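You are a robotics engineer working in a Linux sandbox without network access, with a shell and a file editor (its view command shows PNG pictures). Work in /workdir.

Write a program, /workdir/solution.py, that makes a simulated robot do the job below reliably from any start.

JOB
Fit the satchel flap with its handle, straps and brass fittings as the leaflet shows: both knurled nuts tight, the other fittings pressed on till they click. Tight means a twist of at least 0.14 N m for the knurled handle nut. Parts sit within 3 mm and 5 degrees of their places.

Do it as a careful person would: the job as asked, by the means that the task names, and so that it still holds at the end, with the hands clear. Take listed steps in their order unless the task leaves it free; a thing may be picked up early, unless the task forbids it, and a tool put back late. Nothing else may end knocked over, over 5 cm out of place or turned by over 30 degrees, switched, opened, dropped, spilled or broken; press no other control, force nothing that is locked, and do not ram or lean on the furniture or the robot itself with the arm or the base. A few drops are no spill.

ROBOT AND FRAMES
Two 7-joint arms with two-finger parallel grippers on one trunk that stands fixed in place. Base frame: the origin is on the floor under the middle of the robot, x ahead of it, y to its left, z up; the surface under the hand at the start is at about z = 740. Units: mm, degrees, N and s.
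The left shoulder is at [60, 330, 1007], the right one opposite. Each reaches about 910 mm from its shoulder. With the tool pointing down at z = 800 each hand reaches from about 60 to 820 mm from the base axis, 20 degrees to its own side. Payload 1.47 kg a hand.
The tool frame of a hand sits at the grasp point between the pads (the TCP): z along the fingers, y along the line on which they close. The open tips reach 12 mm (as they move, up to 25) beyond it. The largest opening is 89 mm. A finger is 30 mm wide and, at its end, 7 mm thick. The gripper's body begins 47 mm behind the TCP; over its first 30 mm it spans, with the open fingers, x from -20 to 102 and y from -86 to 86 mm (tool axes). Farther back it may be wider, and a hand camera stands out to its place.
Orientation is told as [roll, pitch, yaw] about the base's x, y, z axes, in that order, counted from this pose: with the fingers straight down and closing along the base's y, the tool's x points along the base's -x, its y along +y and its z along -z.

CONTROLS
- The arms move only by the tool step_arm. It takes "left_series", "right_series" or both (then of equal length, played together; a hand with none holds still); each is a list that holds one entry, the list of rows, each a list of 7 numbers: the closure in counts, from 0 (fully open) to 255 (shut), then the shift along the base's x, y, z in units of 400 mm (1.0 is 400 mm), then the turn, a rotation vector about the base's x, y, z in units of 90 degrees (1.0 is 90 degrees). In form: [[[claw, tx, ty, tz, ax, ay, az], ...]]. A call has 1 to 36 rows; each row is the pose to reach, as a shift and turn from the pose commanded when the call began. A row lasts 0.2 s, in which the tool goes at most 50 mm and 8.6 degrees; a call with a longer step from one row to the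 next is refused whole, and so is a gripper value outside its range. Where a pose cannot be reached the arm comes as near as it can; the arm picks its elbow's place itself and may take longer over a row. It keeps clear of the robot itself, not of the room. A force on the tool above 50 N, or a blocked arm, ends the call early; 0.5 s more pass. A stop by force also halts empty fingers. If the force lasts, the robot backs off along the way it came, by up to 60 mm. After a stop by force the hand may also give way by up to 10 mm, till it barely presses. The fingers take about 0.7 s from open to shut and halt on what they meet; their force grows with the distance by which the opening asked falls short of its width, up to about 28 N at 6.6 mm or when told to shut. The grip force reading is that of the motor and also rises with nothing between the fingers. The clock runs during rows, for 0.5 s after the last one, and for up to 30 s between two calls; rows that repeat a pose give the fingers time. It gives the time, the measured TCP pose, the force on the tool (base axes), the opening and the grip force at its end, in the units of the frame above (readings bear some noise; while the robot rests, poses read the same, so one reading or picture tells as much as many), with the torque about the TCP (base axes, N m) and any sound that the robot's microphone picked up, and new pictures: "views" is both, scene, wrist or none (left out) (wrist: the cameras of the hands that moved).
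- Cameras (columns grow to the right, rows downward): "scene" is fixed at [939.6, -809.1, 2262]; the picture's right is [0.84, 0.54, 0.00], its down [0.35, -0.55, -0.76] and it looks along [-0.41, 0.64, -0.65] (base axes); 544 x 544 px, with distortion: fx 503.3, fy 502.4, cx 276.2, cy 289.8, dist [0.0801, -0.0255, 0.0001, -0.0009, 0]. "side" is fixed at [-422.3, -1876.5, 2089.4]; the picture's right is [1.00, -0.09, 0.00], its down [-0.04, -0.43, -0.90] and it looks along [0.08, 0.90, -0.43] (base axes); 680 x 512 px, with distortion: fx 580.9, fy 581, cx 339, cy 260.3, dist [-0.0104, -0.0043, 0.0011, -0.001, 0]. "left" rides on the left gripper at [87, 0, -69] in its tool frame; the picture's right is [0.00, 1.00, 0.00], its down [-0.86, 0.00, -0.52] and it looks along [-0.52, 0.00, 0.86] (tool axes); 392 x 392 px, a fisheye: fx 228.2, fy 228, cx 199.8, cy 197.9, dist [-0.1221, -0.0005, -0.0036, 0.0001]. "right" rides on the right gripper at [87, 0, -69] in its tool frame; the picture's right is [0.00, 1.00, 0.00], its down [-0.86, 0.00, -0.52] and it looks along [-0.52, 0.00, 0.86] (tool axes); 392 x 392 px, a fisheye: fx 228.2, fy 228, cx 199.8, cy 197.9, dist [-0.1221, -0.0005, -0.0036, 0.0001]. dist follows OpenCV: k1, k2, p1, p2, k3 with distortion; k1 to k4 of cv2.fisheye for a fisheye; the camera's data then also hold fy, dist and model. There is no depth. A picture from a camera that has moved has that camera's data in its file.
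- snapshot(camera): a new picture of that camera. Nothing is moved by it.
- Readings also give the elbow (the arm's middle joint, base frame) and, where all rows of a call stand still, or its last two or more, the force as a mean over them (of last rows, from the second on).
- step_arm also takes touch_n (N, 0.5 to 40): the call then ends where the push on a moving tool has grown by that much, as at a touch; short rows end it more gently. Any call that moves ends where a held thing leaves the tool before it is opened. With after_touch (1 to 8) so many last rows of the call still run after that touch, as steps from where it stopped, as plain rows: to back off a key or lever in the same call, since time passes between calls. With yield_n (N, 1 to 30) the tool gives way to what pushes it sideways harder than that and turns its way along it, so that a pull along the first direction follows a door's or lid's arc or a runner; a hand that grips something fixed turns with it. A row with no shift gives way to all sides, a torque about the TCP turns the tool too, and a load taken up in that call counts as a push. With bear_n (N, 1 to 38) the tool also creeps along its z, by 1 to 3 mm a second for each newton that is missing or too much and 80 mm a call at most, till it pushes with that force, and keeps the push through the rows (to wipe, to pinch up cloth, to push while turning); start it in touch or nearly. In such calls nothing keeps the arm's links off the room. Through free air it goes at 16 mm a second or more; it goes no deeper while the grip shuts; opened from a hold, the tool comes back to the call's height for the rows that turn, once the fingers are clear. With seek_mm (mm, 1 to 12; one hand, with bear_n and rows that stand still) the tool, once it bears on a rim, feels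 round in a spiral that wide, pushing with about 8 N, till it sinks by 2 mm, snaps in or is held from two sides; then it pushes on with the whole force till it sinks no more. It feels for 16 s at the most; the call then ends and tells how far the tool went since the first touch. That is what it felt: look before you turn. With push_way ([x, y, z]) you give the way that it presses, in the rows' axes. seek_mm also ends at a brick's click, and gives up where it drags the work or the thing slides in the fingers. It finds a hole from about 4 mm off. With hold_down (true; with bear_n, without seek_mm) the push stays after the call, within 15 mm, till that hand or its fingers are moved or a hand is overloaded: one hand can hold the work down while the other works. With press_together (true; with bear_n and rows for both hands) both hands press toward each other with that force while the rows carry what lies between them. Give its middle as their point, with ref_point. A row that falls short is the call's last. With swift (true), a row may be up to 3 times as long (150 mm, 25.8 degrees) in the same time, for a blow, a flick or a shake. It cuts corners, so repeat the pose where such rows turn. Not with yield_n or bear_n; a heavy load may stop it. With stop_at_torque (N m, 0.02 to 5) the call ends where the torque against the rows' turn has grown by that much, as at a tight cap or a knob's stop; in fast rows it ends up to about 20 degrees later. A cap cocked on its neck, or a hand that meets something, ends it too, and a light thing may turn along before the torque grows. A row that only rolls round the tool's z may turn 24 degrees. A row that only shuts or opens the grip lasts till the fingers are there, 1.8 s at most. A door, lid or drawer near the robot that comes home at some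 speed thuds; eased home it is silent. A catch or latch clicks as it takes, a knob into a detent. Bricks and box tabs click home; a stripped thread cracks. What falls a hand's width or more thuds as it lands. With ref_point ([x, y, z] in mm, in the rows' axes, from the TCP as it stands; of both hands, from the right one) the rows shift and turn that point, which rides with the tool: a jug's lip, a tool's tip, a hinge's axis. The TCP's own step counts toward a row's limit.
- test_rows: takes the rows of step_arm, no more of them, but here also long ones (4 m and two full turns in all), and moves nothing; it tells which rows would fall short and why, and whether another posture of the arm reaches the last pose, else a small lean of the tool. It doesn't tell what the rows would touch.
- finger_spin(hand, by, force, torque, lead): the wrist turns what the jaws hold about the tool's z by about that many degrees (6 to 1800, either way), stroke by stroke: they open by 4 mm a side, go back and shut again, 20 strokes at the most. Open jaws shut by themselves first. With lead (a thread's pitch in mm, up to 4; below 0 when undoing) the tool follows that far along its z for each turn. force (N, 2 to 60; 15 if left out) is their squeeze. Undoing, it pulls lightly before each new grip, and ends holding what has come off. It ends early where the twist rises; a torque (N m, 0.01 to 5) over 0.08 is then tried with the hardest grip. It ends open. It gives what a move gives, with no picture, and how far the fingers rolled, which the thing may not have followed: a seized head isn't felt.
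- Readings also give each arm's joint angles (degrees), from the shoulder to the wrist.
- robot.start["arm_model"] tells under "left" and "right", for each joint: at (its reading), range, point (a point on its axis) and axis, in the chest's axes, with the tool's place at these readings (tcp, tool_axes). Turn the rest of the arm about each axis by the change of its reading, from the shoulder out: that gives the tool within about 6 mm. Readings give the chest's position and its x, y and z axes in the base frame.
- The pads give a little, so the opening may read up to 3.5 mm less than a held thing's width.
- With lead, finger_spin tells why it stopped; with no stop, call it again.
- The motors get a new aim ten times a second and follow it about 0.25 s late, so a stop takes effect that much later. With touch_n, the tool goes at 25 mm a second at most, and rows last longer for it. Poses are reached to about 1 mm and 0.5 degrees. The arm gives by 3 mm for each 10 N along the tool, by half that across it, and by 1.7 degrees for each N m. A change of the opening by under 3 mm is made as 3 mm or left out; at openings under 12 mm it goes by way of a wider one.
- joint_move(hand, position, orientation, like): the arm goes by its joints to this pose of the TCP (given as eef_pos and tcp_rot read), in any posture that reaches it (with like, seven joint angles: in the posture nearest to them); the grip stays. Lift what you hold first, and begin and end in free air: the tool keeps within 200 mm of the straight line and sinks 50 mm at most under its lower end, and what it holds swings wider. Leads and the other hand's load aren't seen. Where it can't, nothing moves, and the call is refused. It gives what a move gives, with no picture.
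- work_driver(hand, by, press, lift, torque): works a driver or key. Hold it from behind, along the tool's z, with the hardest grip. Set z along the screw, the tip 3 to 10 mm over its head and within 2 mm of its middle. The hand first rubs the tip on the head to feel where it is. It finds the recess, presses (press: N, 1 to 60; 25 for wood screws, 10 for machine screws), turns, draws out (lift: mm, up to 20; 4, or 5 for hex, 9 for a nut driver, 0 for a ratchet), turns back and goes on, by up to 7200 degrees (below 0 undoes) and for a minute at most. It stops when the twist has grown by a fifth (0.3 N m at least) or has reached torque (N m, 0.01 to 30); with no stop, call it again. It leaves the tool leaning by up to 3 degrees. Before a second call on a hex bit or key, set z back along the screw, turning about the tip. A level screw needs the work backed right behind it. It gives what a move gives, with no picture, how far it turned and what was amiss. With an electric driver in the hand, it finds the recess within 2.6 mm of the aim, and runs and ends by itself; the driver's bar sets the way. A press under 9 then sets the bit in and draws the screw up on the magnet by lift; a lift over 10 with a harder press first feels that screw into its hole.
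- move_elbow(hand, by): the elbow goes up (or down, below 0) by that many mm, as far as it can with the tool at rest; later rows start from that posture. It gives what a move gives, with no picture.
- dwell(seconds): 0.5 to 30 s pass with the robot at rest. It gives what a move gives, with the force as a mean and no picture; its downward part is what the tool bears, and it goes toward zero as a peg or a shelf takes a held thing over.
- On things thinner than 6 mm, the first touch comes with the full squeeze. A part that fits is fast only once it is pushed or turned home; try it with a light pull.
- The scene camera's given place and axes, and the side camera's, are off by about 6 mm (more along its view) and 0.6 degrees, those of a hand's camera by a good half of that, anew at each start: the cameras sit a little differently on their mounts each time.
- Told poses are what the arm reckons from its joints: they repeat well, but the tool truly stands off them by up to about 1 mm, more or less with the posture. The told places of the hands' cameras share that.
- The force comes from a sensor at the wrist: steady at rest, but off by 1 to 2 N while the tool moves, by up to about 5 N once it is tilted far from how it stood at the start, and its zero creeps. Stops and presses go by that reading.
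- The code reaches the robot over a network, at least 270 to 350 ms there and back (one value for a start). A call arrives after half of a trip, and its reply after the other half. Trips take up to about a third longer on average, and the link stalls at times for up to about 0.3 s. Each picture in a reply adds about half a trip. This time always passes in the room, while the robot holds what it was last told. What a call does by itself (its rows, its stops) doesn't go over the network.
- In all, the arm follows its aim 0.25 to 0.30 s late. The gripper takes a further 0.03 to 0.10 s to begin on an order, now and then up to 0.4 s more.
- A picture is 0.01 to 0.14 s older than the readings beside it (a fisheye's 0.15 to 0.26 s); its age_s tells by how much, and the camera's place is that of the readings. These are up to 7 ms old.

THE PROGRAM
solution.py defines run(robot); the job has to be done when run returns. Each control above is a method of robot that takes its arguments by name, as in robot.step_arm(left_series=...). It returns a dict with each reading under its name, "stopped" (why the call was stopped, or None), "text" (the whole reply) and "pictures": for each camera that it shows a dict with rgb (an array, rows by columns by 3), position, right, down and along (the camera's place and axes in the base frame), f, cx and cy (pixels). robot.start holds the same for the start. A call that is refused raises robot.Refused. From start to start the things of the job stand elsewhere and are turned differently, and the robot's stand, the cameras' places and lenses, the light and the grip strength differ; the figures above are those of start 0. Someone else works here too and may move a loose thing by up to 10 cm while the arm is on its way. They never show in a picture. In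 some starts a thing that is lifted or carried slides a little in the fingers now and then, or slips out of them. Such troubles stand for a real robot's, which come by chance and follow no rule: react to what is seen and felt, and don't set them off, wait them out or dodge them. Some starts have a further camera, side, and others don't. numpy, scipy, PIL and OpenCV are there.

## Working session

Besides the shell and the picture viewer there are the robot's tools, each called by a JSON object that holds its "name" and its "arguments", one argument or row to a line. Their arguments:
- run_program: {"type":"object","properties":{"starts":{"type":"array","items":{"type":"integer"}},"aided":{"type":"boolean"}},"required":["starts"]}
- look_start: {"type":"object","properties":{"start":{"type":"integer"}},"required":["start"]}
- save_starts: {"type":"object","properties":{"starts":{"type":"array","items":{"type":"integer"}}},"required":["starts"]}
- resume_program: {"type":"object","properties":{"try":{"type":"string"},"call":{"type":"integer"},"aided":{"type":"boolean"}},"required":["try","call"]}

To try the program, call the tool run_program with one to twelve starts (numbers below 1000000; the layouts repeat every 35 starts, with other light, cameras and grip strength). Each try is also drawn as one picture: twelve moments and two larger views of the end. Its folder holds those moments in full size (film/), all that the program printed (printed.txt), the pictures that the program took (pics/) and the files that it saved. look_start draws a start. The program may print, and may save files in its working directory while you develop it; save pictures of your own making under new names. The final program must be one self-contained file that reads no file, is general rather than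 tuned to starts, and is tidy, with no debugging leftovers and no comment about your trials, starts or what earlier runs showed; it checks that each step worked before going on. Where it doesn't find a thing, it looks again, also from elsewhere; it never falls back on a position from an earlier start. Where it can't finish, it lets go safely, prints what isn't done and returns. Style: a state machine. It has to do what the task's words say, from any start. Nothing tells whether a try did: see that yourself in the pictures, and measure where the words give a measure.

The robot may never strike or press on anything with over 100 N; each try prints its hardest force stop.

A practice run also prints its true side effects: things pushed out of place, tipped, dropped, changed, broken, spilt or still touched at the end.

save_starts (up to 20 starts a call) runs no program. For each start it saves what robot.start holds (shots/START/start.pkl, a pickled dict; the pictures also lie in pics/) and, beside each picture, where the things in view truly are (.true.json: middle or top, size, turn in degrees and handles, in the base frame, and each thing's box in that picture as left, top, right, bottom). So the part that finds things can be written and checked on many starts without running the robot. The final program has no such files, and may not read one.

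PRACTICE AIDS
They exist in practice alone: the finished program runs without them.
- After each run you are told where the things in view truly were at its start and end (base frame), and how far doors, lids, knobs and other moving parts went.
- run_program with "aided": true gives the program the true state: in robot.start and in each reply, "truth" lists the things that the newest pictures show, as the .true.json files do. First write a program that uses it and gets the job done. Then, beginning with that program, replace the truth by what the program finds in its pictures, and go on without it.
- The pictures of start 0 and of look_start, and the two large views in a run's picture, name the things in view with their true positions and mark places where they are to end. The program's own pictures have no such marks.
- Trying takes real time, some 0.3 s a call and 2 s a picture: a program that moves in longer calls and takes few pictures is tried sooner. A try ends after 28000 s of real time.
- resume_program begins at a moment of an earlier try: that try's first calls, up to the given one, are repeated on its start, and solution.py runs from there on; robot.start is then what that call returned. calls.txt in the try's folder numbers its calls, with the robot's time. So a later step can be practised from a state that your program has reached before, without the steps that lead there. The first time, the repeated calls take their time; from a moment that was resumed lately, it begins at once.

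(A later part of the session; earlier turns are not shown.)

```bash
cat /workdir/runs/004_start5/printed.txt
```

```text
right go [ 400 -350 1000] [0, 0, 0] -> [399.6, -349.9, 999.5] [0.1, 0.0, 0.0] [-0.2, 0.4, 0.0] None 2.3
left go [500 300 900] [0, 0, 0] -> [499.3, 299.7, 899.7] [0.0, 0.1, 0.0] [0.4, 0.0, 0.2] None 4.4
[0, 0, 0] [0.2 0.  0.2] [-0.1, 0.0, 0.0] [70.9, -1.8, -66.7, 129.4, -2.0, 51.3, -174.5]
[0, 0, 0] [0. 0. 0.] [-0.1, 0.0, 0.0] [70.9, -1.8, -66.7, 129.4, -2.0, 51.3, -174.5]
[0.5, 0, 0] [ 0.9  0.7 -0.1] [0.0, 0.0, 0.0] [70.8, -1.4, -66.8, 129.3, -1.6, 51.3, -174.9]
[0.5, 0, 0] [-0.1 -0.1  0. ] [-0.1, 0.0, 0.0] [70.9, -1.4, -66.8, 129.3, -1.6, 51.3, -174.9]
[0.5, 0, 0] [ 1.7 -0.3  0.1] [-0.1, 0.0, 0.1] [70.9, -0.8, -66.9, 129.0, -0.8, 51.3, -175.4]
[-0.5, 0, 0] [-1.  -0.2  0. ] [-0.1, 0.0, 0.0] [70.8, -1.1, -66.8, 129.1, -1.2, 51.3, -175.2]
[-0.5, 0, 0] [0.  0.  0.1] [-0.1, 0.0, 0.0] [70.8, -1.1, -66.8, 129.1, -1.2, 51.3, -175.2]
[0, 0.3, 0] [0. 0. 0.] [-0.1, 0.0, 0.0] [70.8, -1.1, -66.8, 129.1, -1.2, 51.3, -175.2]
[0, 0.3, 0] [-0.6  0.9  0.1] [-0.1, 0.0, 0.0] [70.8, -1.4, -66.8, 129.3, -1.5, 51.3, -175.0]
[0, -0.3, 0] [0.1 0.  0. ] [-0.1, 0.0, 0.0] [70.8, -1.4, -66.8, 129.2, -1.5, 51.3, -175.0]
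[0, 0, -1] [-0.1 -0.2 -1.3] [0.0, 0.0, 0.0] [70.8, -1.1, -66.8, 129.3, -1.3, 51.1, -175.2]
[0, 0, -1] [ 0.  -0.2 -1. ] [-0.1, 0.0, 0.0] [70.7, -0.9, -66.8, 129.4, -1.0, 50.9, -175.3]
[0, 0, -5] [-0.8  0.1 -4.5] [-0.1, 0.0, 0.1] [70.7, -0.4, -66.8, 130.0, -0.4, 50.1, -175.8]
[0, 0, -5] [-1.  -0.3 -4.6] [-0.1, 0.0, 0.1] [97.5, -3.5, -93.1, 130.4, -4.5, 49.5, -172.6]
[0, 0, -20] [  0.5   0.3 -19.8] [-0.1, 0.0, 0.0] [107.6, -10.1, -102.8, 131.5, -13.3, 47.1, -166.2]
[0, 0, 20] [ 0.5 -0.1 20. ] [0.0, 0.0, 0.1] [96.5, -9.6, -91.2, 130.1, -12.4, 50.3, -166.6]
[0, 0, -20] [ -0.9   0.3 -20.2] [-0.1, 0.0, 0.0] [104.4, -13.4, -99.1, 131.3, -17.8, 48.0, -162.8]
[0, 0, 20] [-0.3 -0.7 19.8] [0.0, 0.0, 0.0] [96.0, -14.6, -89.8, 130.0, -18.8, 51.5, -161.8]
[2, 0, 0] [2.4 0.4 0.1] [-0.1, 0.0, 0.0] [97.6, -16.1, -91.1, 129.4, -20.5, 52.1, -160.6]
[-2, 0, 0] [-2.  -0.2 -0.1] [-0.1, 0.0, 0.0] [96.6, -17.7, -89.8, 129.6, -22.5, 52.6, -159.1]
[0, 0, 0] [ 0.   0.1 -0.1] [0.0, 0.0, 0.0] [96.6, -17.7, -89.8, 129.6, -22.5, 52.6, -159.1]
[498.8, 300.2, 888.4]
dict_keys(['stopped', 'text', 'taken', 'pictures']) [412.  299.7 957.8] [ 0.517 -0.001 -0.856]
dict_keys(['stopped', 'text', 'taken', 'pictures']) [412.  299.7 957.8] [ 0.517 -0.001 -0.856]
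60 67.8 0.0 36.1 [498.8, 300.2, 888.4]
120 46.7 0.0 37.6 [498.8, 300.2, 888.4]
180 25.9 0.1 39.0 [498.8, 300.2, 888.4]
220 12.2 0.1 40.4 [498.8, 300.2, 888.4]
240 6.1 0.2 41.9 [498.8, 300.2, 888.4]
255 0.0 22.2 43.4 [498.8, 300.2, 888.4]
0 89.0 0.0 45.4 [498.8, 300.2, 888.4]
left go [507. 520. 796.] [0, 0, 0] -> [506.6, 520.5, 795.5] [-0.1, 0.0, 0.1] [0.0, -0.2, 0.5] None 48.1
left go [587. 520. 796.] [0, 0, 0] -> [587.3, 519.5, 796.4] [-0.1, 0.0, 0.0] [-0.3, -0.3, 0.2] None 50.0
left go [667. 520. 796.] [0, 0, 0] -> [666.8, 520.4, 796.2] [0.0, 0.0, 0.0] [0.0, -0.5, 0.4] None 51.9
left go [537. 620. 796.] [0, 0, 0] -> [537.3, 619.7, 796.1] [-0.1, 0.0, 0.0] [-0.4, -0.2, 0.2] None 54.1
left go [617. 620. 796.] [0, 0, 0] -> [617.4, 620.1, 795.7] [0.2, 0.2, 0.0] [-0.3, -0.4, 0.3] None 56.0
left go [427. 400. 821.] [0, 0, 0] -> [426.0, 400.3, 821.3] [0.0, -0.4, 0.0] [0.0, -0.5, 0.1] None 58.8
left go [427. 240. 821.] [0, 0, 0] -> [427.4, 239.8, 821.2] [0.0, 0.2, 0.2] [0.0, -0.2, 0.3] None 61.1
left go [677.  40. 796.] [0, 0, 0] -> [677.6, 39.9, 795.5] [0.2, 0.1, -0.3] [0.0, -0.4, 0.0] None 64.1
left go [447.  60. 781.] [0, 0, 0] -> [446.7, 60.7, 780.8] [0.0, -0.2, 0.2] [-0.2, -0.7, 0.5] None 66.9
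left go [507. -30. 781.] [0, 0, 0] -> [506.8, -30.7, 781.5] [0.0, -0.1, 0.2] [0.1, -0.3, 0.2] None 68.9
left go [677. 360. 781.] [0, 0, 0] -> [677.1, 360.9, 780.5] [-0.3, 0.1, -0.2] [-0.1, -0.6, 0.0] None 72.3
left go [557. 360. 781.] [0, 0, 0] -> [556.8, 358.8, 781.4] [0.0, 0.0, -0.2] [-0.1, -0.5, 0.3] None 74.4
left go [677. 278. 781.] [0, 0, 0] -> [677.3, 278.3, 780.7] [0.0, 0.1, -0.1] [-0.2, -0.5, 0.1] None 76.7
left go [557. 278. 781.] [0, 0, 0] -> [556.6, 277.7, 780.8] [0.1, 0.0, -0.1] [-0.1, -0.4, -0.2] None 78.9
left go [677. 195. 781.] [0, 0, 0] -> [677.5, 195.0, 781.1] [0.2, 0.1, 0.3] [-0.2, -0.4, -0.1] None 81.1
left go [557. 195. 781.] [0, 0, 0] -> [556.6, 195.2, 781.7] [-0.4, -0.1, -0.1] [-0.2, -0.5, 0.2] None 83.2
left go [546 278 820] [0, 0, -45] -> [546.4, 277.9, 820.0] [0.2, 0.1, -45.0] [-0.3, -0.1, 0.0] None 85.8
[116.0, -63.5, -94.9, 117.7, -68.3, 74.2, -175.5] [0.0, -360.0]
left go [546 278 820] [0, 0, -90] -> [546.0, 277.8, 820.2] [0.1, -0.2, -49.5] [-0.2, -0.3, 0.0] None 87.2
[117.9, -95.8, -78.1, 116.8, -89.9, 103.0, -175.4] [0.0, -350.0]
left go [546 278 820] [0, 0, -135] -> [545.9, 277.5, 819.9] [0.2, 0.1, -49.5] [-0.3, -0.1, 0.0] None 88.4
[118.1, -95.6, -78.2, 116.7, -89.9, 103.2, -175.3] [0.0, -350.0]
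left go [546 278 820] [0, 0, -180] -> [545.9, 277.5, 819.9] [0.2, 0.1, -49.5] [-0.2, -0.1, -0.1] None 89.7
[118.1, -95.6, -78.2, 116.7, -89.9, 103.2, -175.3] [0.0, -350.0]
left go [546 278 820] [0, 0, -225] -> [545.9, 277.5, 819.9] [0.2, 0.1, -49.5] [-0.2, -0.2, -0.1] None 91.0
[118.1, -95.6, -78.2, 116.7, -89.9, 103.2, -175.3] [0.0, -350.0]
left go [546 278 820] [0, 0, -270] -> [546.5, 277.9, 819.7] [0.0, -0.1, 90.1] [0.0, -0.6, 0.1] None 96.1
[118.0, -95.1, -78.5, 116.5, -89.5, 102.6, -35.8] [130.0, -210.0]
```

```bash
cd /workdir/dev; cat > mont.py <<'E'
import sys,numpy as np
from PIL import Image, ImageDraw
def mont(fs,cols=3,size=650,gain=1.0,out='/tmp/a.png',crop=None):
    n=len(fs); rows=(n+cols-1)//cols
    h=size if crop is None else int(size*(crop[3]-crop[1])/(crop[2]-crop[0]))
    W=Image.new('RGB',(size*cols,h*rows))
    for k,f in enumerate(fs):
        im=Image.open(f).convert('RGB')
        if crop: im=im.crop(crop)
        a=np.clip(np.array(im)*gain,0,255).astype(np.uint8)
        im=Image.fromarray(a).resize((size,h),Image.BICUBIC); ImageDraw.Draw(im).text((3,3),f.split('/')[-1],fill=(255,255,0))
        W.paste(im,(size*(k%cols),h*(k//cols)))
    W.save(out)
E
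ls ../runs/004_start5/pics/*left.png | xargs -n1 basename | tr '\n' ' '
python3 -c "
from mont import *
import glob
fs=sorted(glob.glob('../runs/004_start5/pics/0*_left.png'))[1:]
mont([fs[i] for i in (9,10,11,13,14,15,16,17,18)],gain=1.2)
mont([fs[i] for i in (1,3,5,7,19,20)],gain=1.2,out='/tmp/b.png')
"
```

```text
000_left.png 031_left.png 032_left.png 033_left.png 034_left.png 036_left.png 037_left.png 038_left.png 039_left.png 041_left.png 042_left.png 043_left.png 045_left.png 046_left.png 047_left.png 049_left.png 050_left.png 052_left.png 053_left.png 055_left.png 056_left.png 058_left.png 059_left.png 060_left.png 062_left.png 063_left.png 064_left.png 066_left.png 067_left.png 068_left.png 069_left.png 071_left.png 
```

View /tmp/a.png

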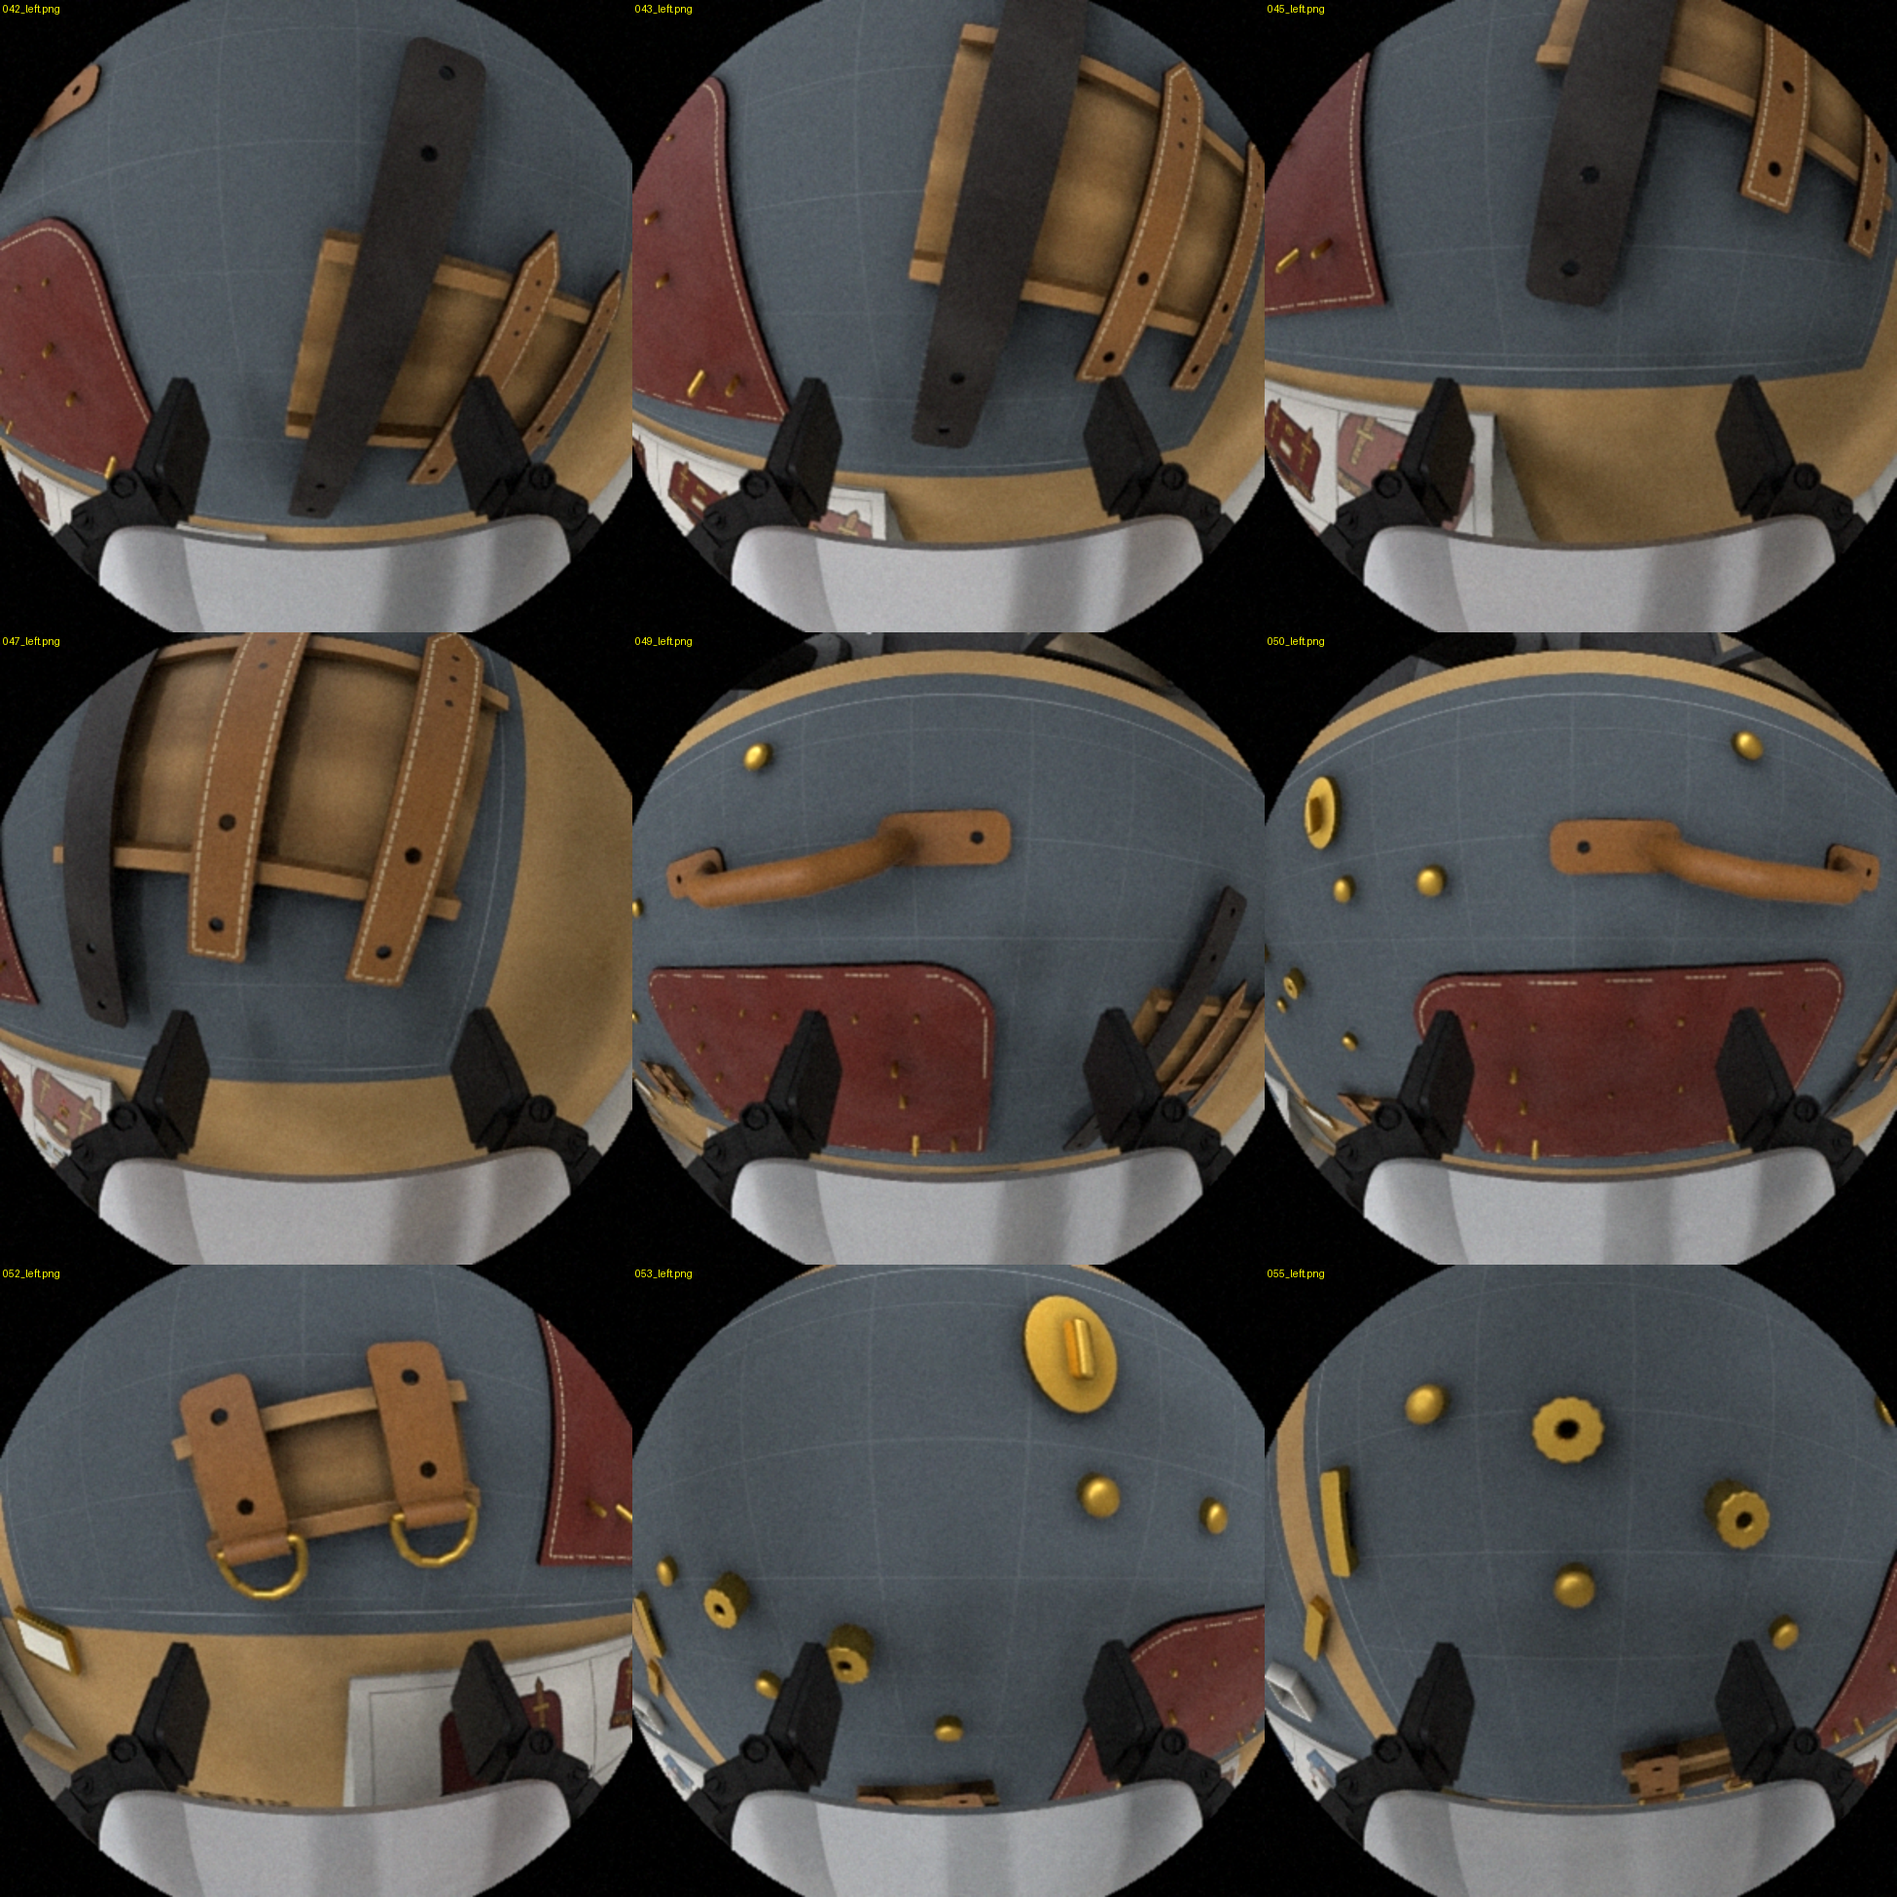

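View /tmp/b.png

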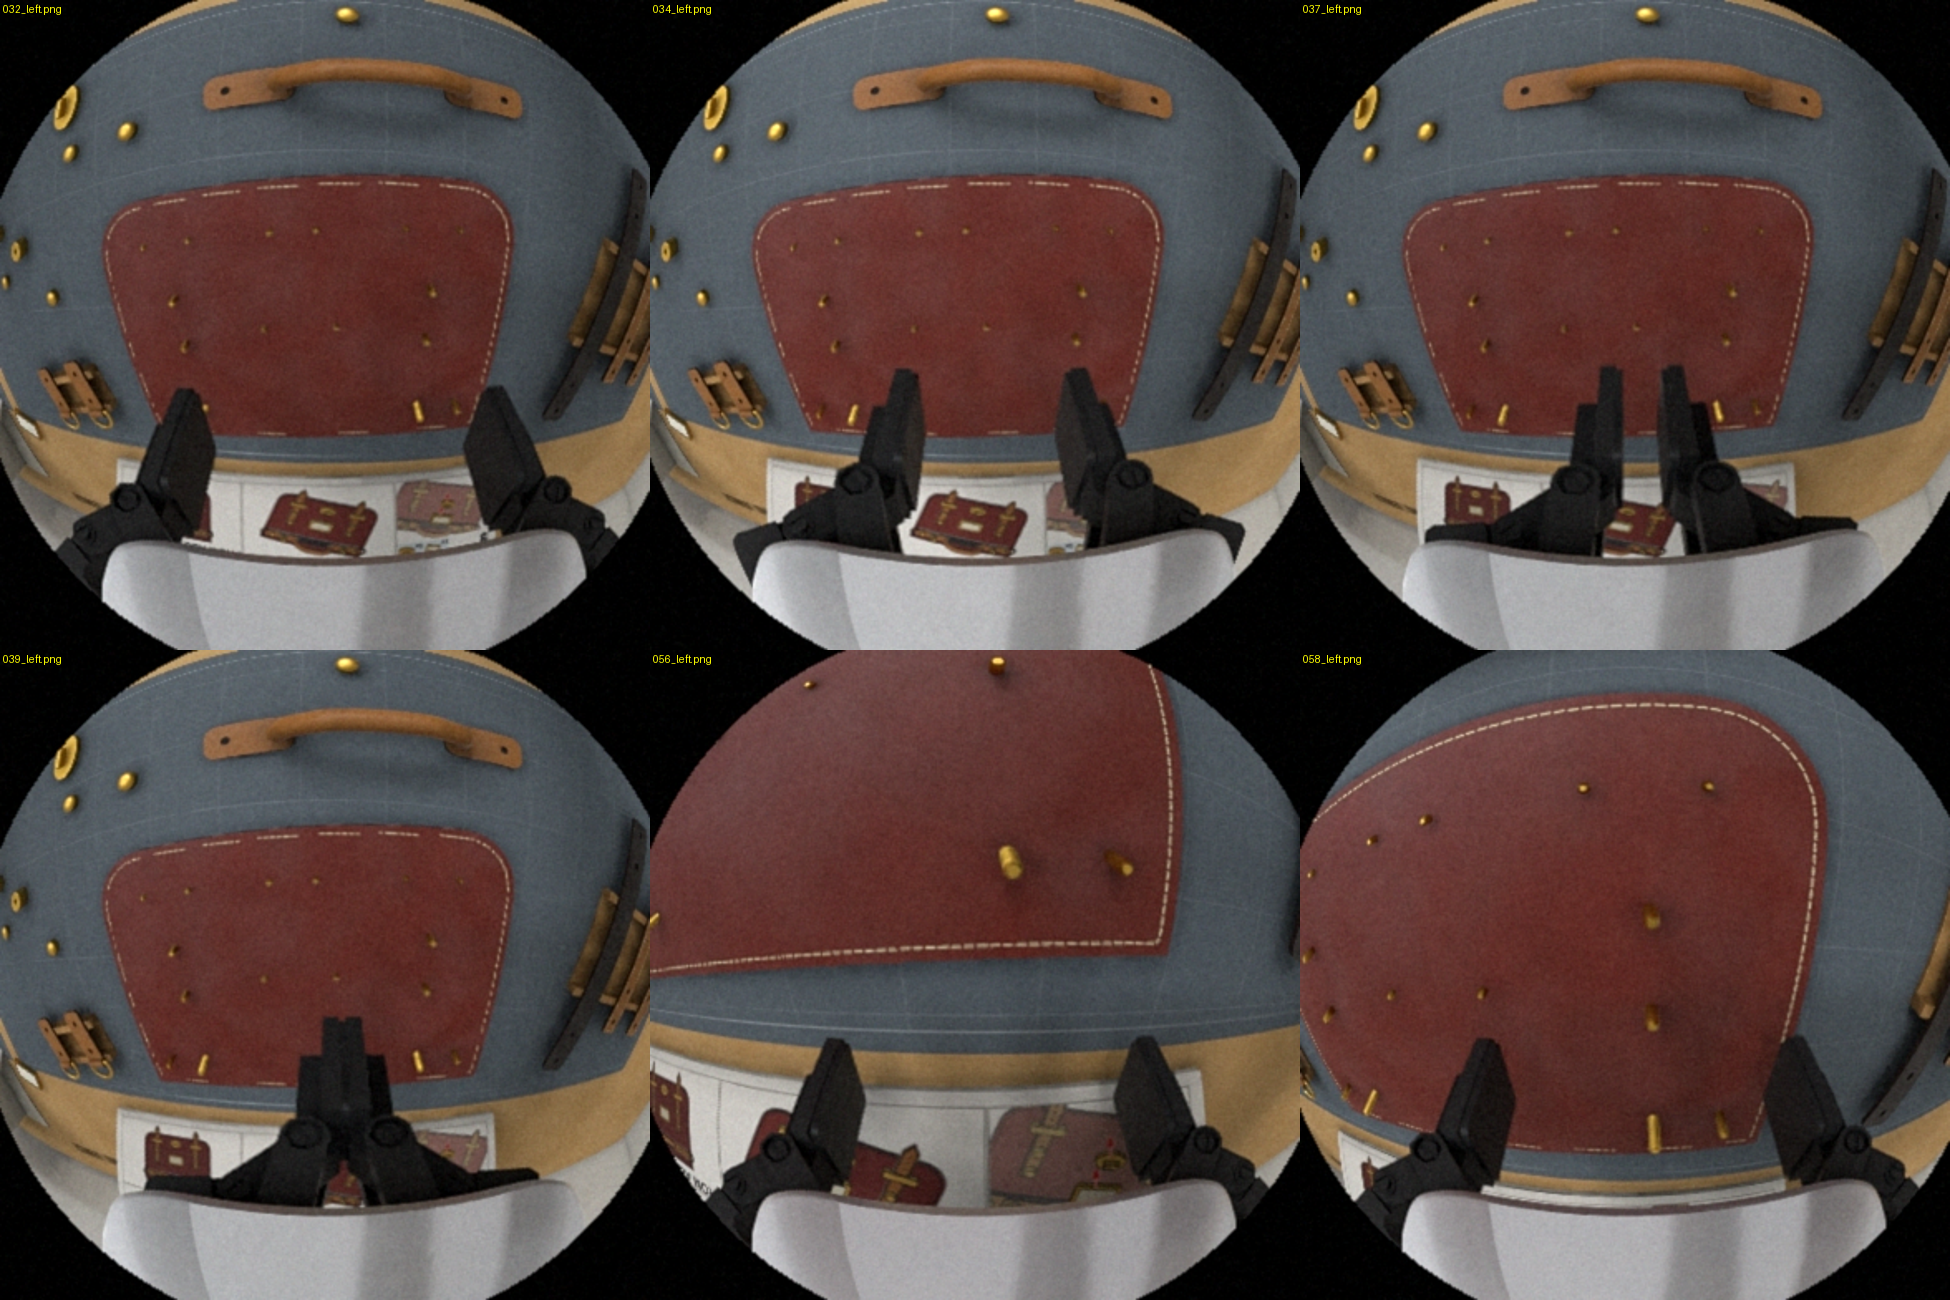

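```bash
cd /workdir/dev; cat > base.py <<'E'
import numpy as np, cv2, json, pickle
from scipy.spatial.transform import Rotation as Rot
R0=np.diag([-1.,1.,-1.])
def rpy2R(rpy): return Rot.from_euler('xyz',rpy,degrees=True).as_matrix()@R0
def R2rpy(R): return Rot.from_matrix(R@R0).as_euler('xyz',degrees=True)
def Rz(a): return Rot.from_euler('z',a,degrees=True).as_matrix()
def toolR(yaw,lean=(0,0)):
    return Rot.from_rotvec([lean[0],lean[1],0],degrees=True).as_matrix()@Rz(yaw)@R0
def split(R):
    z=R[:,2]; ax=np.cross([0,0,-1.],z); s=np.linalg.norm(ax)
    rv=ax/s*np.degrees(np.arctan2(s,-z[2])) if s>1e-9 else np.zeros(3)
    M=Rot.from_rotvec(-rv,degrees=True).as_matrix()@R@R0
    return np.degrees(np.arctan2(M[1,0],M[0,0])),rv[:2]
def claw(w): return float(np.clip((89-w)/89*255,0,255))
class Arm:
    def __init__(s,robot,hand):
        s.r=robot; s.h=hand; s.claw=0; s.last=robot.start; s.sh=np.array([60,330 if hand=='left' else -330,1007.]); s.sync(); s.verbose=True
    def get(s,k): return np.array(s.last[s.h+'_'+k],float)
    @property
    def pos(s): return s.get('eef_pos')
    @property
    def R(s): return rpy2R(s.get('tcp_rot'))
    def sync(s): s.cp=s.pos; s.cR=s.R; s.n=1
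    def az(s,p): return np.degrees(np.arctan2(p[1]-s.sh[1],p[0]-s.sh[0]))
    def unwrap(s,yaw,p): a=s.az(p); return a+(yaw-a)%360
    def show(s,tag=''):
        o=s.last; y,l=split(s.R)
        extra=[t for t in o['text'].split('\n') if not t.startswith(('time','left_','right_','chest','left joints','right joints'))]
        print(f"{o['time']:.1f} {s.h} {tag} p={s.pos} yaw={y:.1f} lean={l.round(1)} F={s.get('ft_force')} T={s.get('wrist_torque')} w={s.get('gripper_width')} g={s.get('gripper_force')} q={s.get('joint angles').round().astype(int)}",o['stopped'] or '',extra or '')
    def rows(s,rows,tag='',**k):
        s.last=s.r.step_arm(**{s.h+'_series':[[[float(v) for v in r] for r in rows]]},**k)
        r=np.array(rows[-1]); s.cp=s.cp+r[1:4]*400; s.cR=Rot.from_rotvec(r[4:7]*90,degrees=True).as_matrix()@s.cR
        if s.last['stopped'] or 'bear_n' in k or np.linalg.norm(s.cp-s.pos)>4: s.sync()
        elif np.linalg.norm(s.get('ft_force'))<2.5 and np.abs(r[1:]).max()>0.004:
            s.n+=1; s.cp=s.cp+(s.pos-s.cp)/s.n
            s.cR=Rot.from_rotvec(Rot.from_matrix(s.R@s.cR.T).as_rotvec()/s.n).as_matrix()@s.cR
        if s.verbose: s.show(tag)
        return s.last
    def go(s,p,yaw=None,lean=(0,0),step=45,astep=8,hold=1,w=None,**k):
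        if w is not None: s.claw=claw(w)
        p=np.array(p,float); y0,l0=split(s.cR); y0=s.unwrap(y0,s.cp)
        if yaw is None: yaw=y0
        y1=s.unwrap(yaw,p); l1=np.array(lean,float); p0=s.cp.copy()
        n=int(max(1,np.ceil(np.linalg.norm(p-p0)/step),np.ceil((abs(y1-y0)+np.linalg.norm(l1-l0))/astep)))
        ts=[min(i,n)/n for i in range(1,n+1+hold)]
        while ts:
            part,ts=(ts,[]) if len(ts)<=22 else (ts[:18],ts[18:])
            rows=[[s.claw,*((p0+(p-p0)*t-s.cp)/400),*(Rot.from_matrix(toolR(y0+(y1-y0)*t,l0+(l1-l0)*t)@s.cR.T).as_rotvec(degrees=True)/90)] for t in part]
            o=s.rows(rows,tag='go',**(k if not ts else {}))
        return o
    def grip(s,w,**k):
        s.claw=claw(w); return s.rows([[s.claw,0,0,0,0,0,0]],tag='grip',**k)
    def still(s,n=2,**k): return s.rows([[s.claw,0,0,0,0,0,0]]*n,tag='still',**k)
    def home(s,p,yaw):
        a=s.az(p); sg=-1 if s.h=='left' else 1; psi=(yaw-a)%360-180
        s.last=s.r.joint_move(hand=s.h,position=[float(v) for v in p],orientation=[0,0,float((yaw+180)%360-180)],like=[float(sg*a),10,0,110,0,70,float(-sg*psi)]); s.sync(); s.show('home')
    def look(s,c,yaw,lean=(0,0),**k):
        return s.go(np.array(c)-toolR(yaw,lean)@np.array([87,0,-69.]),yaw,lean,views='wrist',hold=2,**k)
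    def aim(s,t,dist,yaw,tilt):
        """camera looks at t from dist, tilt = angle from vertical along the tool's -x way"""
        fw=Rz(yaw)@np.array([1.,0,0]); side=Rz(yaw)@np.array([0,1.,0])
        c=np.array(t)+dist*(np.cos(np.radians(tilt))*np.array([0,0,1.])-np.sin(np.radians(tilt))*fw)
        pitch=max(0,tilt-20)
        return s.look(c,yaw,-pitch*side[:2])
E
cat > e4.py <<'E'
def run(robot):
    L=Arm(robot,'left'); Rr=Arm(robot,'right')
    Rr.home([350,-400,1000],180)
    L.home([450,300,950],180)
    # error process
    for i in range(4):
        L.go([450,300,930]); L.go([450,300,920],step=2.5)
    for i in range(3):
        L.go([450,300,930]); L.still(3,bear_n=5)
    for i in range(3):
        L.go([450,300,930]); L.go([450,300,920],touch_n=3)
    for yaw in (45,90,135,180,225,270,315):
        L.aim([546,278,743],190,yaw,15)
    for yaw in (270,180,90):
        for t in ([600,380],[500,380],[500,180],[600,180]):
            L.aim([*t,743],115,yaw,10)
    for t in ([620,360],[620,200],[500,200],[500,280],[500,360]):
        L.go(L.pos+[0,0,40],90)
        L.aim([*t,750],125,90,62)
    L.go([500,360,900],90)
    for t in ([511,534,758],[535,651,758],[377,321,765],[611,69,758],[456,14,748],[456,-135,744],[340,90,745]):
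        L.go([*t[:2],900],90)
        for yaw,tilt,d in ((90,10,150),(180,10,150),(270,10,150),(270,62,140)):
            L.aim(t,d,yaw,tilt)
        L.go(L.pos+[0,0,80],270)
E
cat base.py e4.py > ../solution.py
```

```text
(no output)
```

{"name": "run_program", "arguments": {
  "starts": [5],
  "aided": true
}}

```text
start 5: the program ran to its end; ended at 259 s after 100 calls; force stops 0; side effects: none; picture: runs/005_start5/film.png
truly, at the start (base frame, mm): satchel flap middle [546.0, 278.0, 753.0], turned -88.0 degrees; handle bar middle [511.0, 534.0, 756.0], turned -11.0 degrees; pointed strap middle [524.0, 592.0, 756.0], turned -101.0 degrees; pointed strap middle [535.0, 651.0, 756.0], turned -101.0 degrees; ring tab middle [611.0, 69.0, 758.0], turned 12.0 degrees; ring tab middle [624.0, 10.0, 758.0], turned 12.0 degrees; rolled handle middle [377.0, 321.0, 765.0], turned 92.0 degrees; knurled handle nut middle [456.0, 14.0, 748.0], turned -108.0 degrees; strap keeper middle [456.0, -135.0, 744.0], turned -7.0 degrees; knurled handle nut middle [431.0, -40.0, 748.0], turned 134.0 degrees; strap keeper middle [515.0, -183.0, 744.0], turned 139.0 degrees; rivet cap middle [324.0, 307.0, 745.0], turned -30.0 degrees; rivet cap middle [390.0, 104.0, 745.0], turned 8.0 degrees; rivet cap middle [391.0, 164.0, 745.0], turned 38.0 degrees; rivet cap middle [511.0, 54.0, 745.0], turned 131.0 degrees; rivet cap middle [486.0, -39.0, 745.0], turned 60.0 degrees
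truly, at the end (base frame, mm): satchel flap middle [546.0, 278.0, 753.0], turned -88.0 degrees; handle bar middle [511.0, 534.0, 756.0], turned -11.0 degrees; pointed strap middle [524.0, 592.0, 756.0], turned -101.0 degrees; pointed strap middle [535.0, 651.0, 756.0], turned -101.0 degrees; ring tab middle [611.0, 69.0, 758.0], turned 12.0 degrees; ring tab middle [624.0, 10.0, 758.0], turned 12.0 degrees; rolled handle middle [377.0, 321.0, 765.0], turned 92.0 degrees; knurled handle nut middle [456.0, 14.0, 748.0], turned -108.0 degrees; strap keeper middle [456.0, -135.0, 744.0], turned -7.0 degrees; knurled handle nut middle [431.0, -40.0, 748.0], turned 134.0 degrees; strap keeper middle [515.0, -183.0, 744.0], turned 139.0 degrees; rivet cap middle [324.0, 307.0, 745.0], turned -30.0 degrees; rivet cap middle [390.0, 104.0, 745.0], turned 8.0 degrees; rivet cap middle [391.0, 164.0, 745.0], turned 38.0 degrees; rivet cap middle [511.0, 54.0, 745.0], turned 131.0 degrees; rivet cap middle [486.0, -39.0, 745.0], turned 60.0 degrees
 F=[-0.2 -0.3  0.3] T=[ 0.05 -0.03  0.  ] w=89.0 g=0.1 q=[ 29  25  16 109  -9  47 139]  
213.8 left go p=[456.4  26.6 820.8] yaw=-89.8 lean=[-42.2  -0. ] F=[ 0.1 -0.4  0.1] T=[ 0.06  0.01 -0.01] w=89.0 g=0.1 q=[-22  22  51 134  60  24  61]  
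216.3 left go p=[456.7  26.3 900.6] yaw=-89.9 lean=[0.1 0.1] F=[-0.3 -0.5  0.2] T=[ 0.08 -0.05  0.  ] w=89.0 g=0.2 q=[  7  11  32 116  -7  54 133]  
220.8 left go p=[ 455.4 -100.6  900.1] yaw=128.8 lean=[-0.1 -0.1] F=[-0.4 -0.4  0.6] T=[ 0.06 -0.05 -0.02] w=89.0 g=0.1 q=[  7  36  51  93 -30  66  15]  
222.8 left go p=[ 456.3 -134.8  900.1] yaw=90.1 lean=[-0.1  0.2] F=[-0.3 -0.3  0.1] T=[ 0.05 -0.04  0.  ] w=89.0 g=0.0 q=[ 11  43  55  84 -36  71 -20]  
224.8 left go p=[455.8 -74.5 822.3] yaw=90.2 lean=[-0.1  0.1] F=[-0.3 -0.5  0.5] T=[ 0.07 -0.05  0.  ] w=89.0 g=0.0 q=[  0  43  55 102 -40  58 -19]  
228.7 left go p=[ 395.1 -135.3  822.1] yaw=179.9 lean=[0.1 0.1] F=[-0.1 -0.7  0.4] T=[ 0.1  -0.01  0.  ] w=89.0 g=0.0 q=[ 22  36  38 101 -27  53  71]  
232.6 left go p=[ 456.1 -195.9  822.4] yaw=-90.2 lean=[0.1 0.1] F=[-0.4 -0.4  0.4] T=[ 0.05 -0.06  0.  ] w=89.0 g=0.0 q=[ 41  47  18  74 -15  61 150]  
235.2 left go p=[ 456.2 -122.3  816.7] yaw=-90.2 lean=[-41.9   0. ] F=[ 0.3 -0.6  0.2] T=[ 0.08  0.02 -0.05] w=89.0 g=0.1 q=[-10  44  56 122   6   5 112]  
237.7 left go p=[ 456.5 -122.8  896.8] yaw=-89.8 lean=[0. 0.] F=[-0.3 -0.4  0.3] T=[ 0.07 -0.04  0.  ] w=89.0 g=0.0 q=[ 28  32  27  89 -15  63 148]  
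242.1 left go p=[364.9  43.8 898.8] yaw=129.1 lean=[-0.1 -0.2] F=[-0.4 -0.7  0.3] T=[ 0.1  -0.06  0.  ] w=89.0 g=0.1 q=[  1  -6  42 134   6  50 -12]  
244.3 left go p=[339.8  89.6 899.5] yaw=89.9 lean=[ 0.1 -0.1] F=[-0.2 -0.7  0.5] T=[ 0.11 -0.03  0.  ] w=89.0 g=0.1 q=[  4 -18  36 143  13  52 -60]  
246.3 left go p=[339.9 151.3 823.7] yaw=90.0 lean=[ 0.1 -0.1] F=[-0.2 -0.7  0.7] T=[ 0.11 -0.02  0.  ] w=89.0 g=0.0 q=[  2 -13  32 156  12  36 -66]  
250.2 left go p=[278.8  89.9 823.2] yaw=179.7 lean=[ 0.1 -0.2] F=[ 0.  -0.6  0.4] T=[0.1 0.  0. ] w=89.0 g=0.0 q=[ -6 -21  57 156  28  40  26]  
254.0 left go p=[340.3  29.8 823.5] yaw=-90.1 lean=[0.2 0.1] F=[-0.2 -0.7  0.2] T=[ 0.1  -0.02  0.  ] w=89.0 g=0.1 q=[-50 -24  98 138  35  44 111]  
256.6 left go p=[340.4 102.7 817.1] yaw=-89.9 lean=[-42.   -0.2] F=[ 0.  -0.4  0.3] T=[ 0.08 -0.01  0.  ] w=89.0 g=0.0 q=[-24  -9  48 158  84  44  42]  
259.1 left go p=[340.4 102.6 896.8] yaw=-90.1 lean=[0. 0.] F=[ 0.  -0.7  0.7] T=[0.12 0.   0.  ] w=89.0 g=0.1 q=[-29 -36  64 143  37  61  99]
```

```bash
head -32 /workdir/runs/005_start5/printed.txt | cut -c1-210
```

```text
3.6 right home p=[ 349.6 -400.4 1000. ] yaw=179.9 lean=[ 0.1 -0.2] F=[0. 0. 0.] T=[-0.01  0.    0.  ] w=89.0 g=0.0 q=[-13 -36   0 143   0  72 -14]  
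7.7 left home p=[450.2 299.6 950. ] yaw=-179.8 lean=[-0.   0.2] F=[-0.1 -0.3  0.1] T=[ 0.05 -0.02  0.  ] w=89.0 g=0.0 q=[  5 -14  -1 134   0  60   5]  
9.0 left go p=[449.6 300.5 929.9] yaw=-179.9 lean=[-0.1 -0.3] F=[ 0.1 -0.2  0.2] T=[0.05 0.02 0.01] w=89.0 g=0.0 q=[  5 -13  -1 137   0  56   5]  
10.8 left go p=[449.4 300.4 919.8] yaw=-179.9 lean=[-0.1 -0.3] F=[-0.2 -0.2  0.5] T=[ 0.02 -0.04  0.01] w=89.0 g=0.1 q=[  5 -12  -1 138   0  54   4]  
12.1 left go p=[450.1 300.1 929.9] yaw=-180.0 lean=[-0.   0.2] F=[-0.2 -0.2  0.3] T=[ 0.04 -0.04  0.  ] w=89.0 g=0.1 q=[  5 -12  -1 136   0  56   5]  
14.0 left go p=[450.5 300.2 919.9] yaw=-180.0 lean=[-0.   0.2] F=[ 0.  -0.2  0.4] T=[0.03 0.   0.01] w=89.0 g=0.0 q=[  5 -11  -1 137   0  54   5]  
15.3 left go p=[449.7 300.3 930. ] yaw=-180.0 lean=[-0.   0.2] F=[ 0.2 -0.3  0.1] T=[0.05 0.04 0.01] w=89.0 g=0.1 q=[  5 -12  -1 136   0  56   5]  
17.4 left go p=[450.2 300.3 919.9] yaw=-180.0 lean=[-0.   0.2] F=[ 0.1 -0.2  0.4] T=[0.02 0.02 0.  ] w=89.0 g=0.0 q=[  5 -12  -1 137   0  54   5]  
18.7 left go p=[449.5 300.5 929.7] yaw=-180.0 lean=[-0.   0.2] F=[-0.1 -0.3  0. ] T=[ 0.05 -0.01  0.  ] w=89.0 g=0.2 q=[  5 -12  -1 136   0  56   5]  
20.7 left go p=[450.2 299.9 920.1] yaw=-180.0 lean=[-0.   0.2] F=[ 0.1 -0.3  0.3] T=[0.05 0.03 0.  ] w=89.0 g=0.0 q=[  5 -12  -1 137   0  54   5]  
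21.9 left go p=[450.3 299.9 929.8] yaw=-180.0 lean=[0. 0.] F=[-0.1 -0.3  0. ] T=[ 0.05 -0.01  0.  ] w=89.0 g=0.0 q=[  5 -12  -1 136   0  56   5]  
23.4 left still p=[450.6 299.9 923.7] yaw=-180.0 lean=[0. 0.] F=[ 0.1 -0.5  0.5] T=[0.08 0.02 0.  ] w=89.0 g=0.1 q=[  5 -12  -1 137   0  55   5]  
24.7 left go p=[449.6 299.8 930. ] yaw=-180.0 lean=[0. 0.] F=[ 0.  -0.1  0.4] T=[ 0.02 -0.01  0.01] w=89.0 g=0.1 q=[  5 -12  -1 137   0  56   5]  
26.1 left still p=[450.1 300.1 924.4] yaw=-180.0 lean=[0. 0.] F=[ 0.1 -0.4  0.5] T=[0.07 0.03 0.01] w=89.0 g=0.0 q=[  5 -12  -1 137   0  55   5]  
27.5 left go p=[449.6 300.  930. ] yaw=-180.0 lean=[0. 0.] F=[ 0.  -0.1  0.3] T=[0.03 0.01 0.  ] w=89.0 g=0.0 q=[  5 -12  -1 137   0  56   5]  
29.0 left still p=[449.4 299.3 923.8] yaw=180.0 lean=[0. 0.] F=[ 0.  -0.1  0. ] T=[0.02 0.   0.01] w=89.0 g=0.0 q=[  5 -12  -1 137   0  55   5]  
30.3 left go p=[450.1 300.7 930. ] yaw=-180.0 lean=[0. 0.] F=[ 0.1 -0.3  0.3] T=[0.05 0.02 0.  ] w=89.0 g=0.1 q=[  5 -12  -1 136   0  56   4]  
31.7 left go p=[449.6 300.5 920.2] yaw=-180.0 lean=[0. 0.] F=[ 0.2 -0.2  0.4] T=[0.04 0.03 0.  ] w=89.0 g=0.1 q=[  5 -12  -1 138   0  54   4]  
33.0 left go p=[449.6 299.4 929.9] yaw=-180.0 lean=[0. 0.] F=[-0.1 -0.2  0.4] T=[0.04 0.   0.  ] w=89.0 g=0.1 q=[  5 -12  -1 137   0  56   5]  
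34.5 left go p=[449.7 300.1 920. ] yaw=-180.0 lean=[0. 0.] F=[-0.3 -0.1  0.3] T=[ 0.02 -0.03  0.  ] w=89.0 g=0.1 q=[  5 -12  -1 138   0  54   5]  
35.7 left go p=[449.8 300.1 930.4] yaw=-180.0 lean=[0. 0.] F=[-0.2 -0.3  0. ] T=[ 0.06 -0.02  0.  ] w=89.0 g=0.0 q=[  5 -12  -1 136   0  56   5]  
37.2 left go p=[450.1 300.1 919.9] yaw=-180.0 lean=[0. 0.] F=[-0.1 -0.3  0.4] T=[ 0.05 -0.02  0.01] w=89.0 g=0.0 q=[  5 -12  -1 137   0  54   5]  
41.9 left go p=[572.9 304.7 857.1] yaw=44.9 lean=[-0.2  0.2] F=[-0.1 -0.3  0.1] T=[ 0.04 -0.02  0.  ] w=89.0 g=0.2 q=[   1   16    1  116    0   48 -132]  
44.5 left go p=[546.  315.8 857.4] yaw=90.0 lean=[-0.2 -0.2] F=[ 0.1 -0.1  0.3] T=[0.02 0.02 0.01] w=89.0 g=0.1 q=[  5  11  -4 122   1  46 -89]  
47.2 left go p=[519.  304.8 857.2] yaw=134.9 lean=[-0.1 -0.4] F=[ 0.2 -0.2  0.4] T=[0.03 0.04 0.  ] w=89.0 g=0.3 q=[  9   7  -6 129   1  44 -43]  
49.9 left go p=[508.2 277.7 857.8] yaw=-180.0 lean=[ 0.1 -0.2] F=[ 0.  -0.2  0.1] T=[0.03 0.01 0.  ] w=89.0 g=0.3 q=[ 14   5  -7 130   1  44   6]  
52.6 left go p=[519.  251.  857.5] yaw=-135.0 lean=[0.1 0. ] F=[-0.4 -0.2  0.2] T=[ 0.04 -0.05  0.  ] w=89.0 g=0.0 q=[ 18   8  -8 127   1  45  54]  
55.2 left go p=[546.1 240.3 857.3] yaw=-90.0 lean=[0.1 0.2] F=[-0.3 -0.3 -0.1] T=[ 0.06 -0.04  0.01] w=89.0 g=0.2 q=[ 21  13 -11 120   3  47  98]  
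57.9 left go p=[572.8 251.3 857.9] yaw=-44.9 lean=[-0.1  0.1] F=[-0.2 -0.3  0.1] T=[ 0.03 -0.02  0.  ] w=89.0 g=0.0 q=[ 27  18 -19 114   8  49 138]  
60.6 left go p=[600.5 313.3 787.3] yaw=-89.9 lean=[-0.   0.1] F=[ 0.1 -0.3  0.5] T=[0.06 0.01 0.  ] w=89.0 g=0.1 q=[ 13  28 -12 111   8  41  86]  
62.7 left go p=[499.8 313.3 787.2] yaw=-89.9 lean=[-0.   0.1] F=[-0.2 -0.3  0. ] T=[ 0.06 -0.04 -0.01] w=89.0 g=0.0 q=[ 16  13 -13 135   6  33  88]  
65.1 left go p=[500.1 112.8 787.3] yaw=-89.9 lean=[-0.   0.1] F=[ 0.2 -0.2  0.2] T=[0.04 0.03 0.  ] w=89.0 g=0.1 q=[ 32  20  -6 124   4  36 114]  
```

```bash
cd /workdir/dev; python3 -c "
from mont import *
import glob
fs=sorted(glob.glob('../runs/005_start5/pics/0*_left.png')+glob.glob('../runs/005_start5/pics/1*_left.png'))[1:]
print(len(fs))
mont([fs[i] for i in (19,20,22,27,31,35,39,43,47,51,26,25)],cols=4,size=490,gain=1.3,crop=(50,20,350,320))
"
```

```text
52
```

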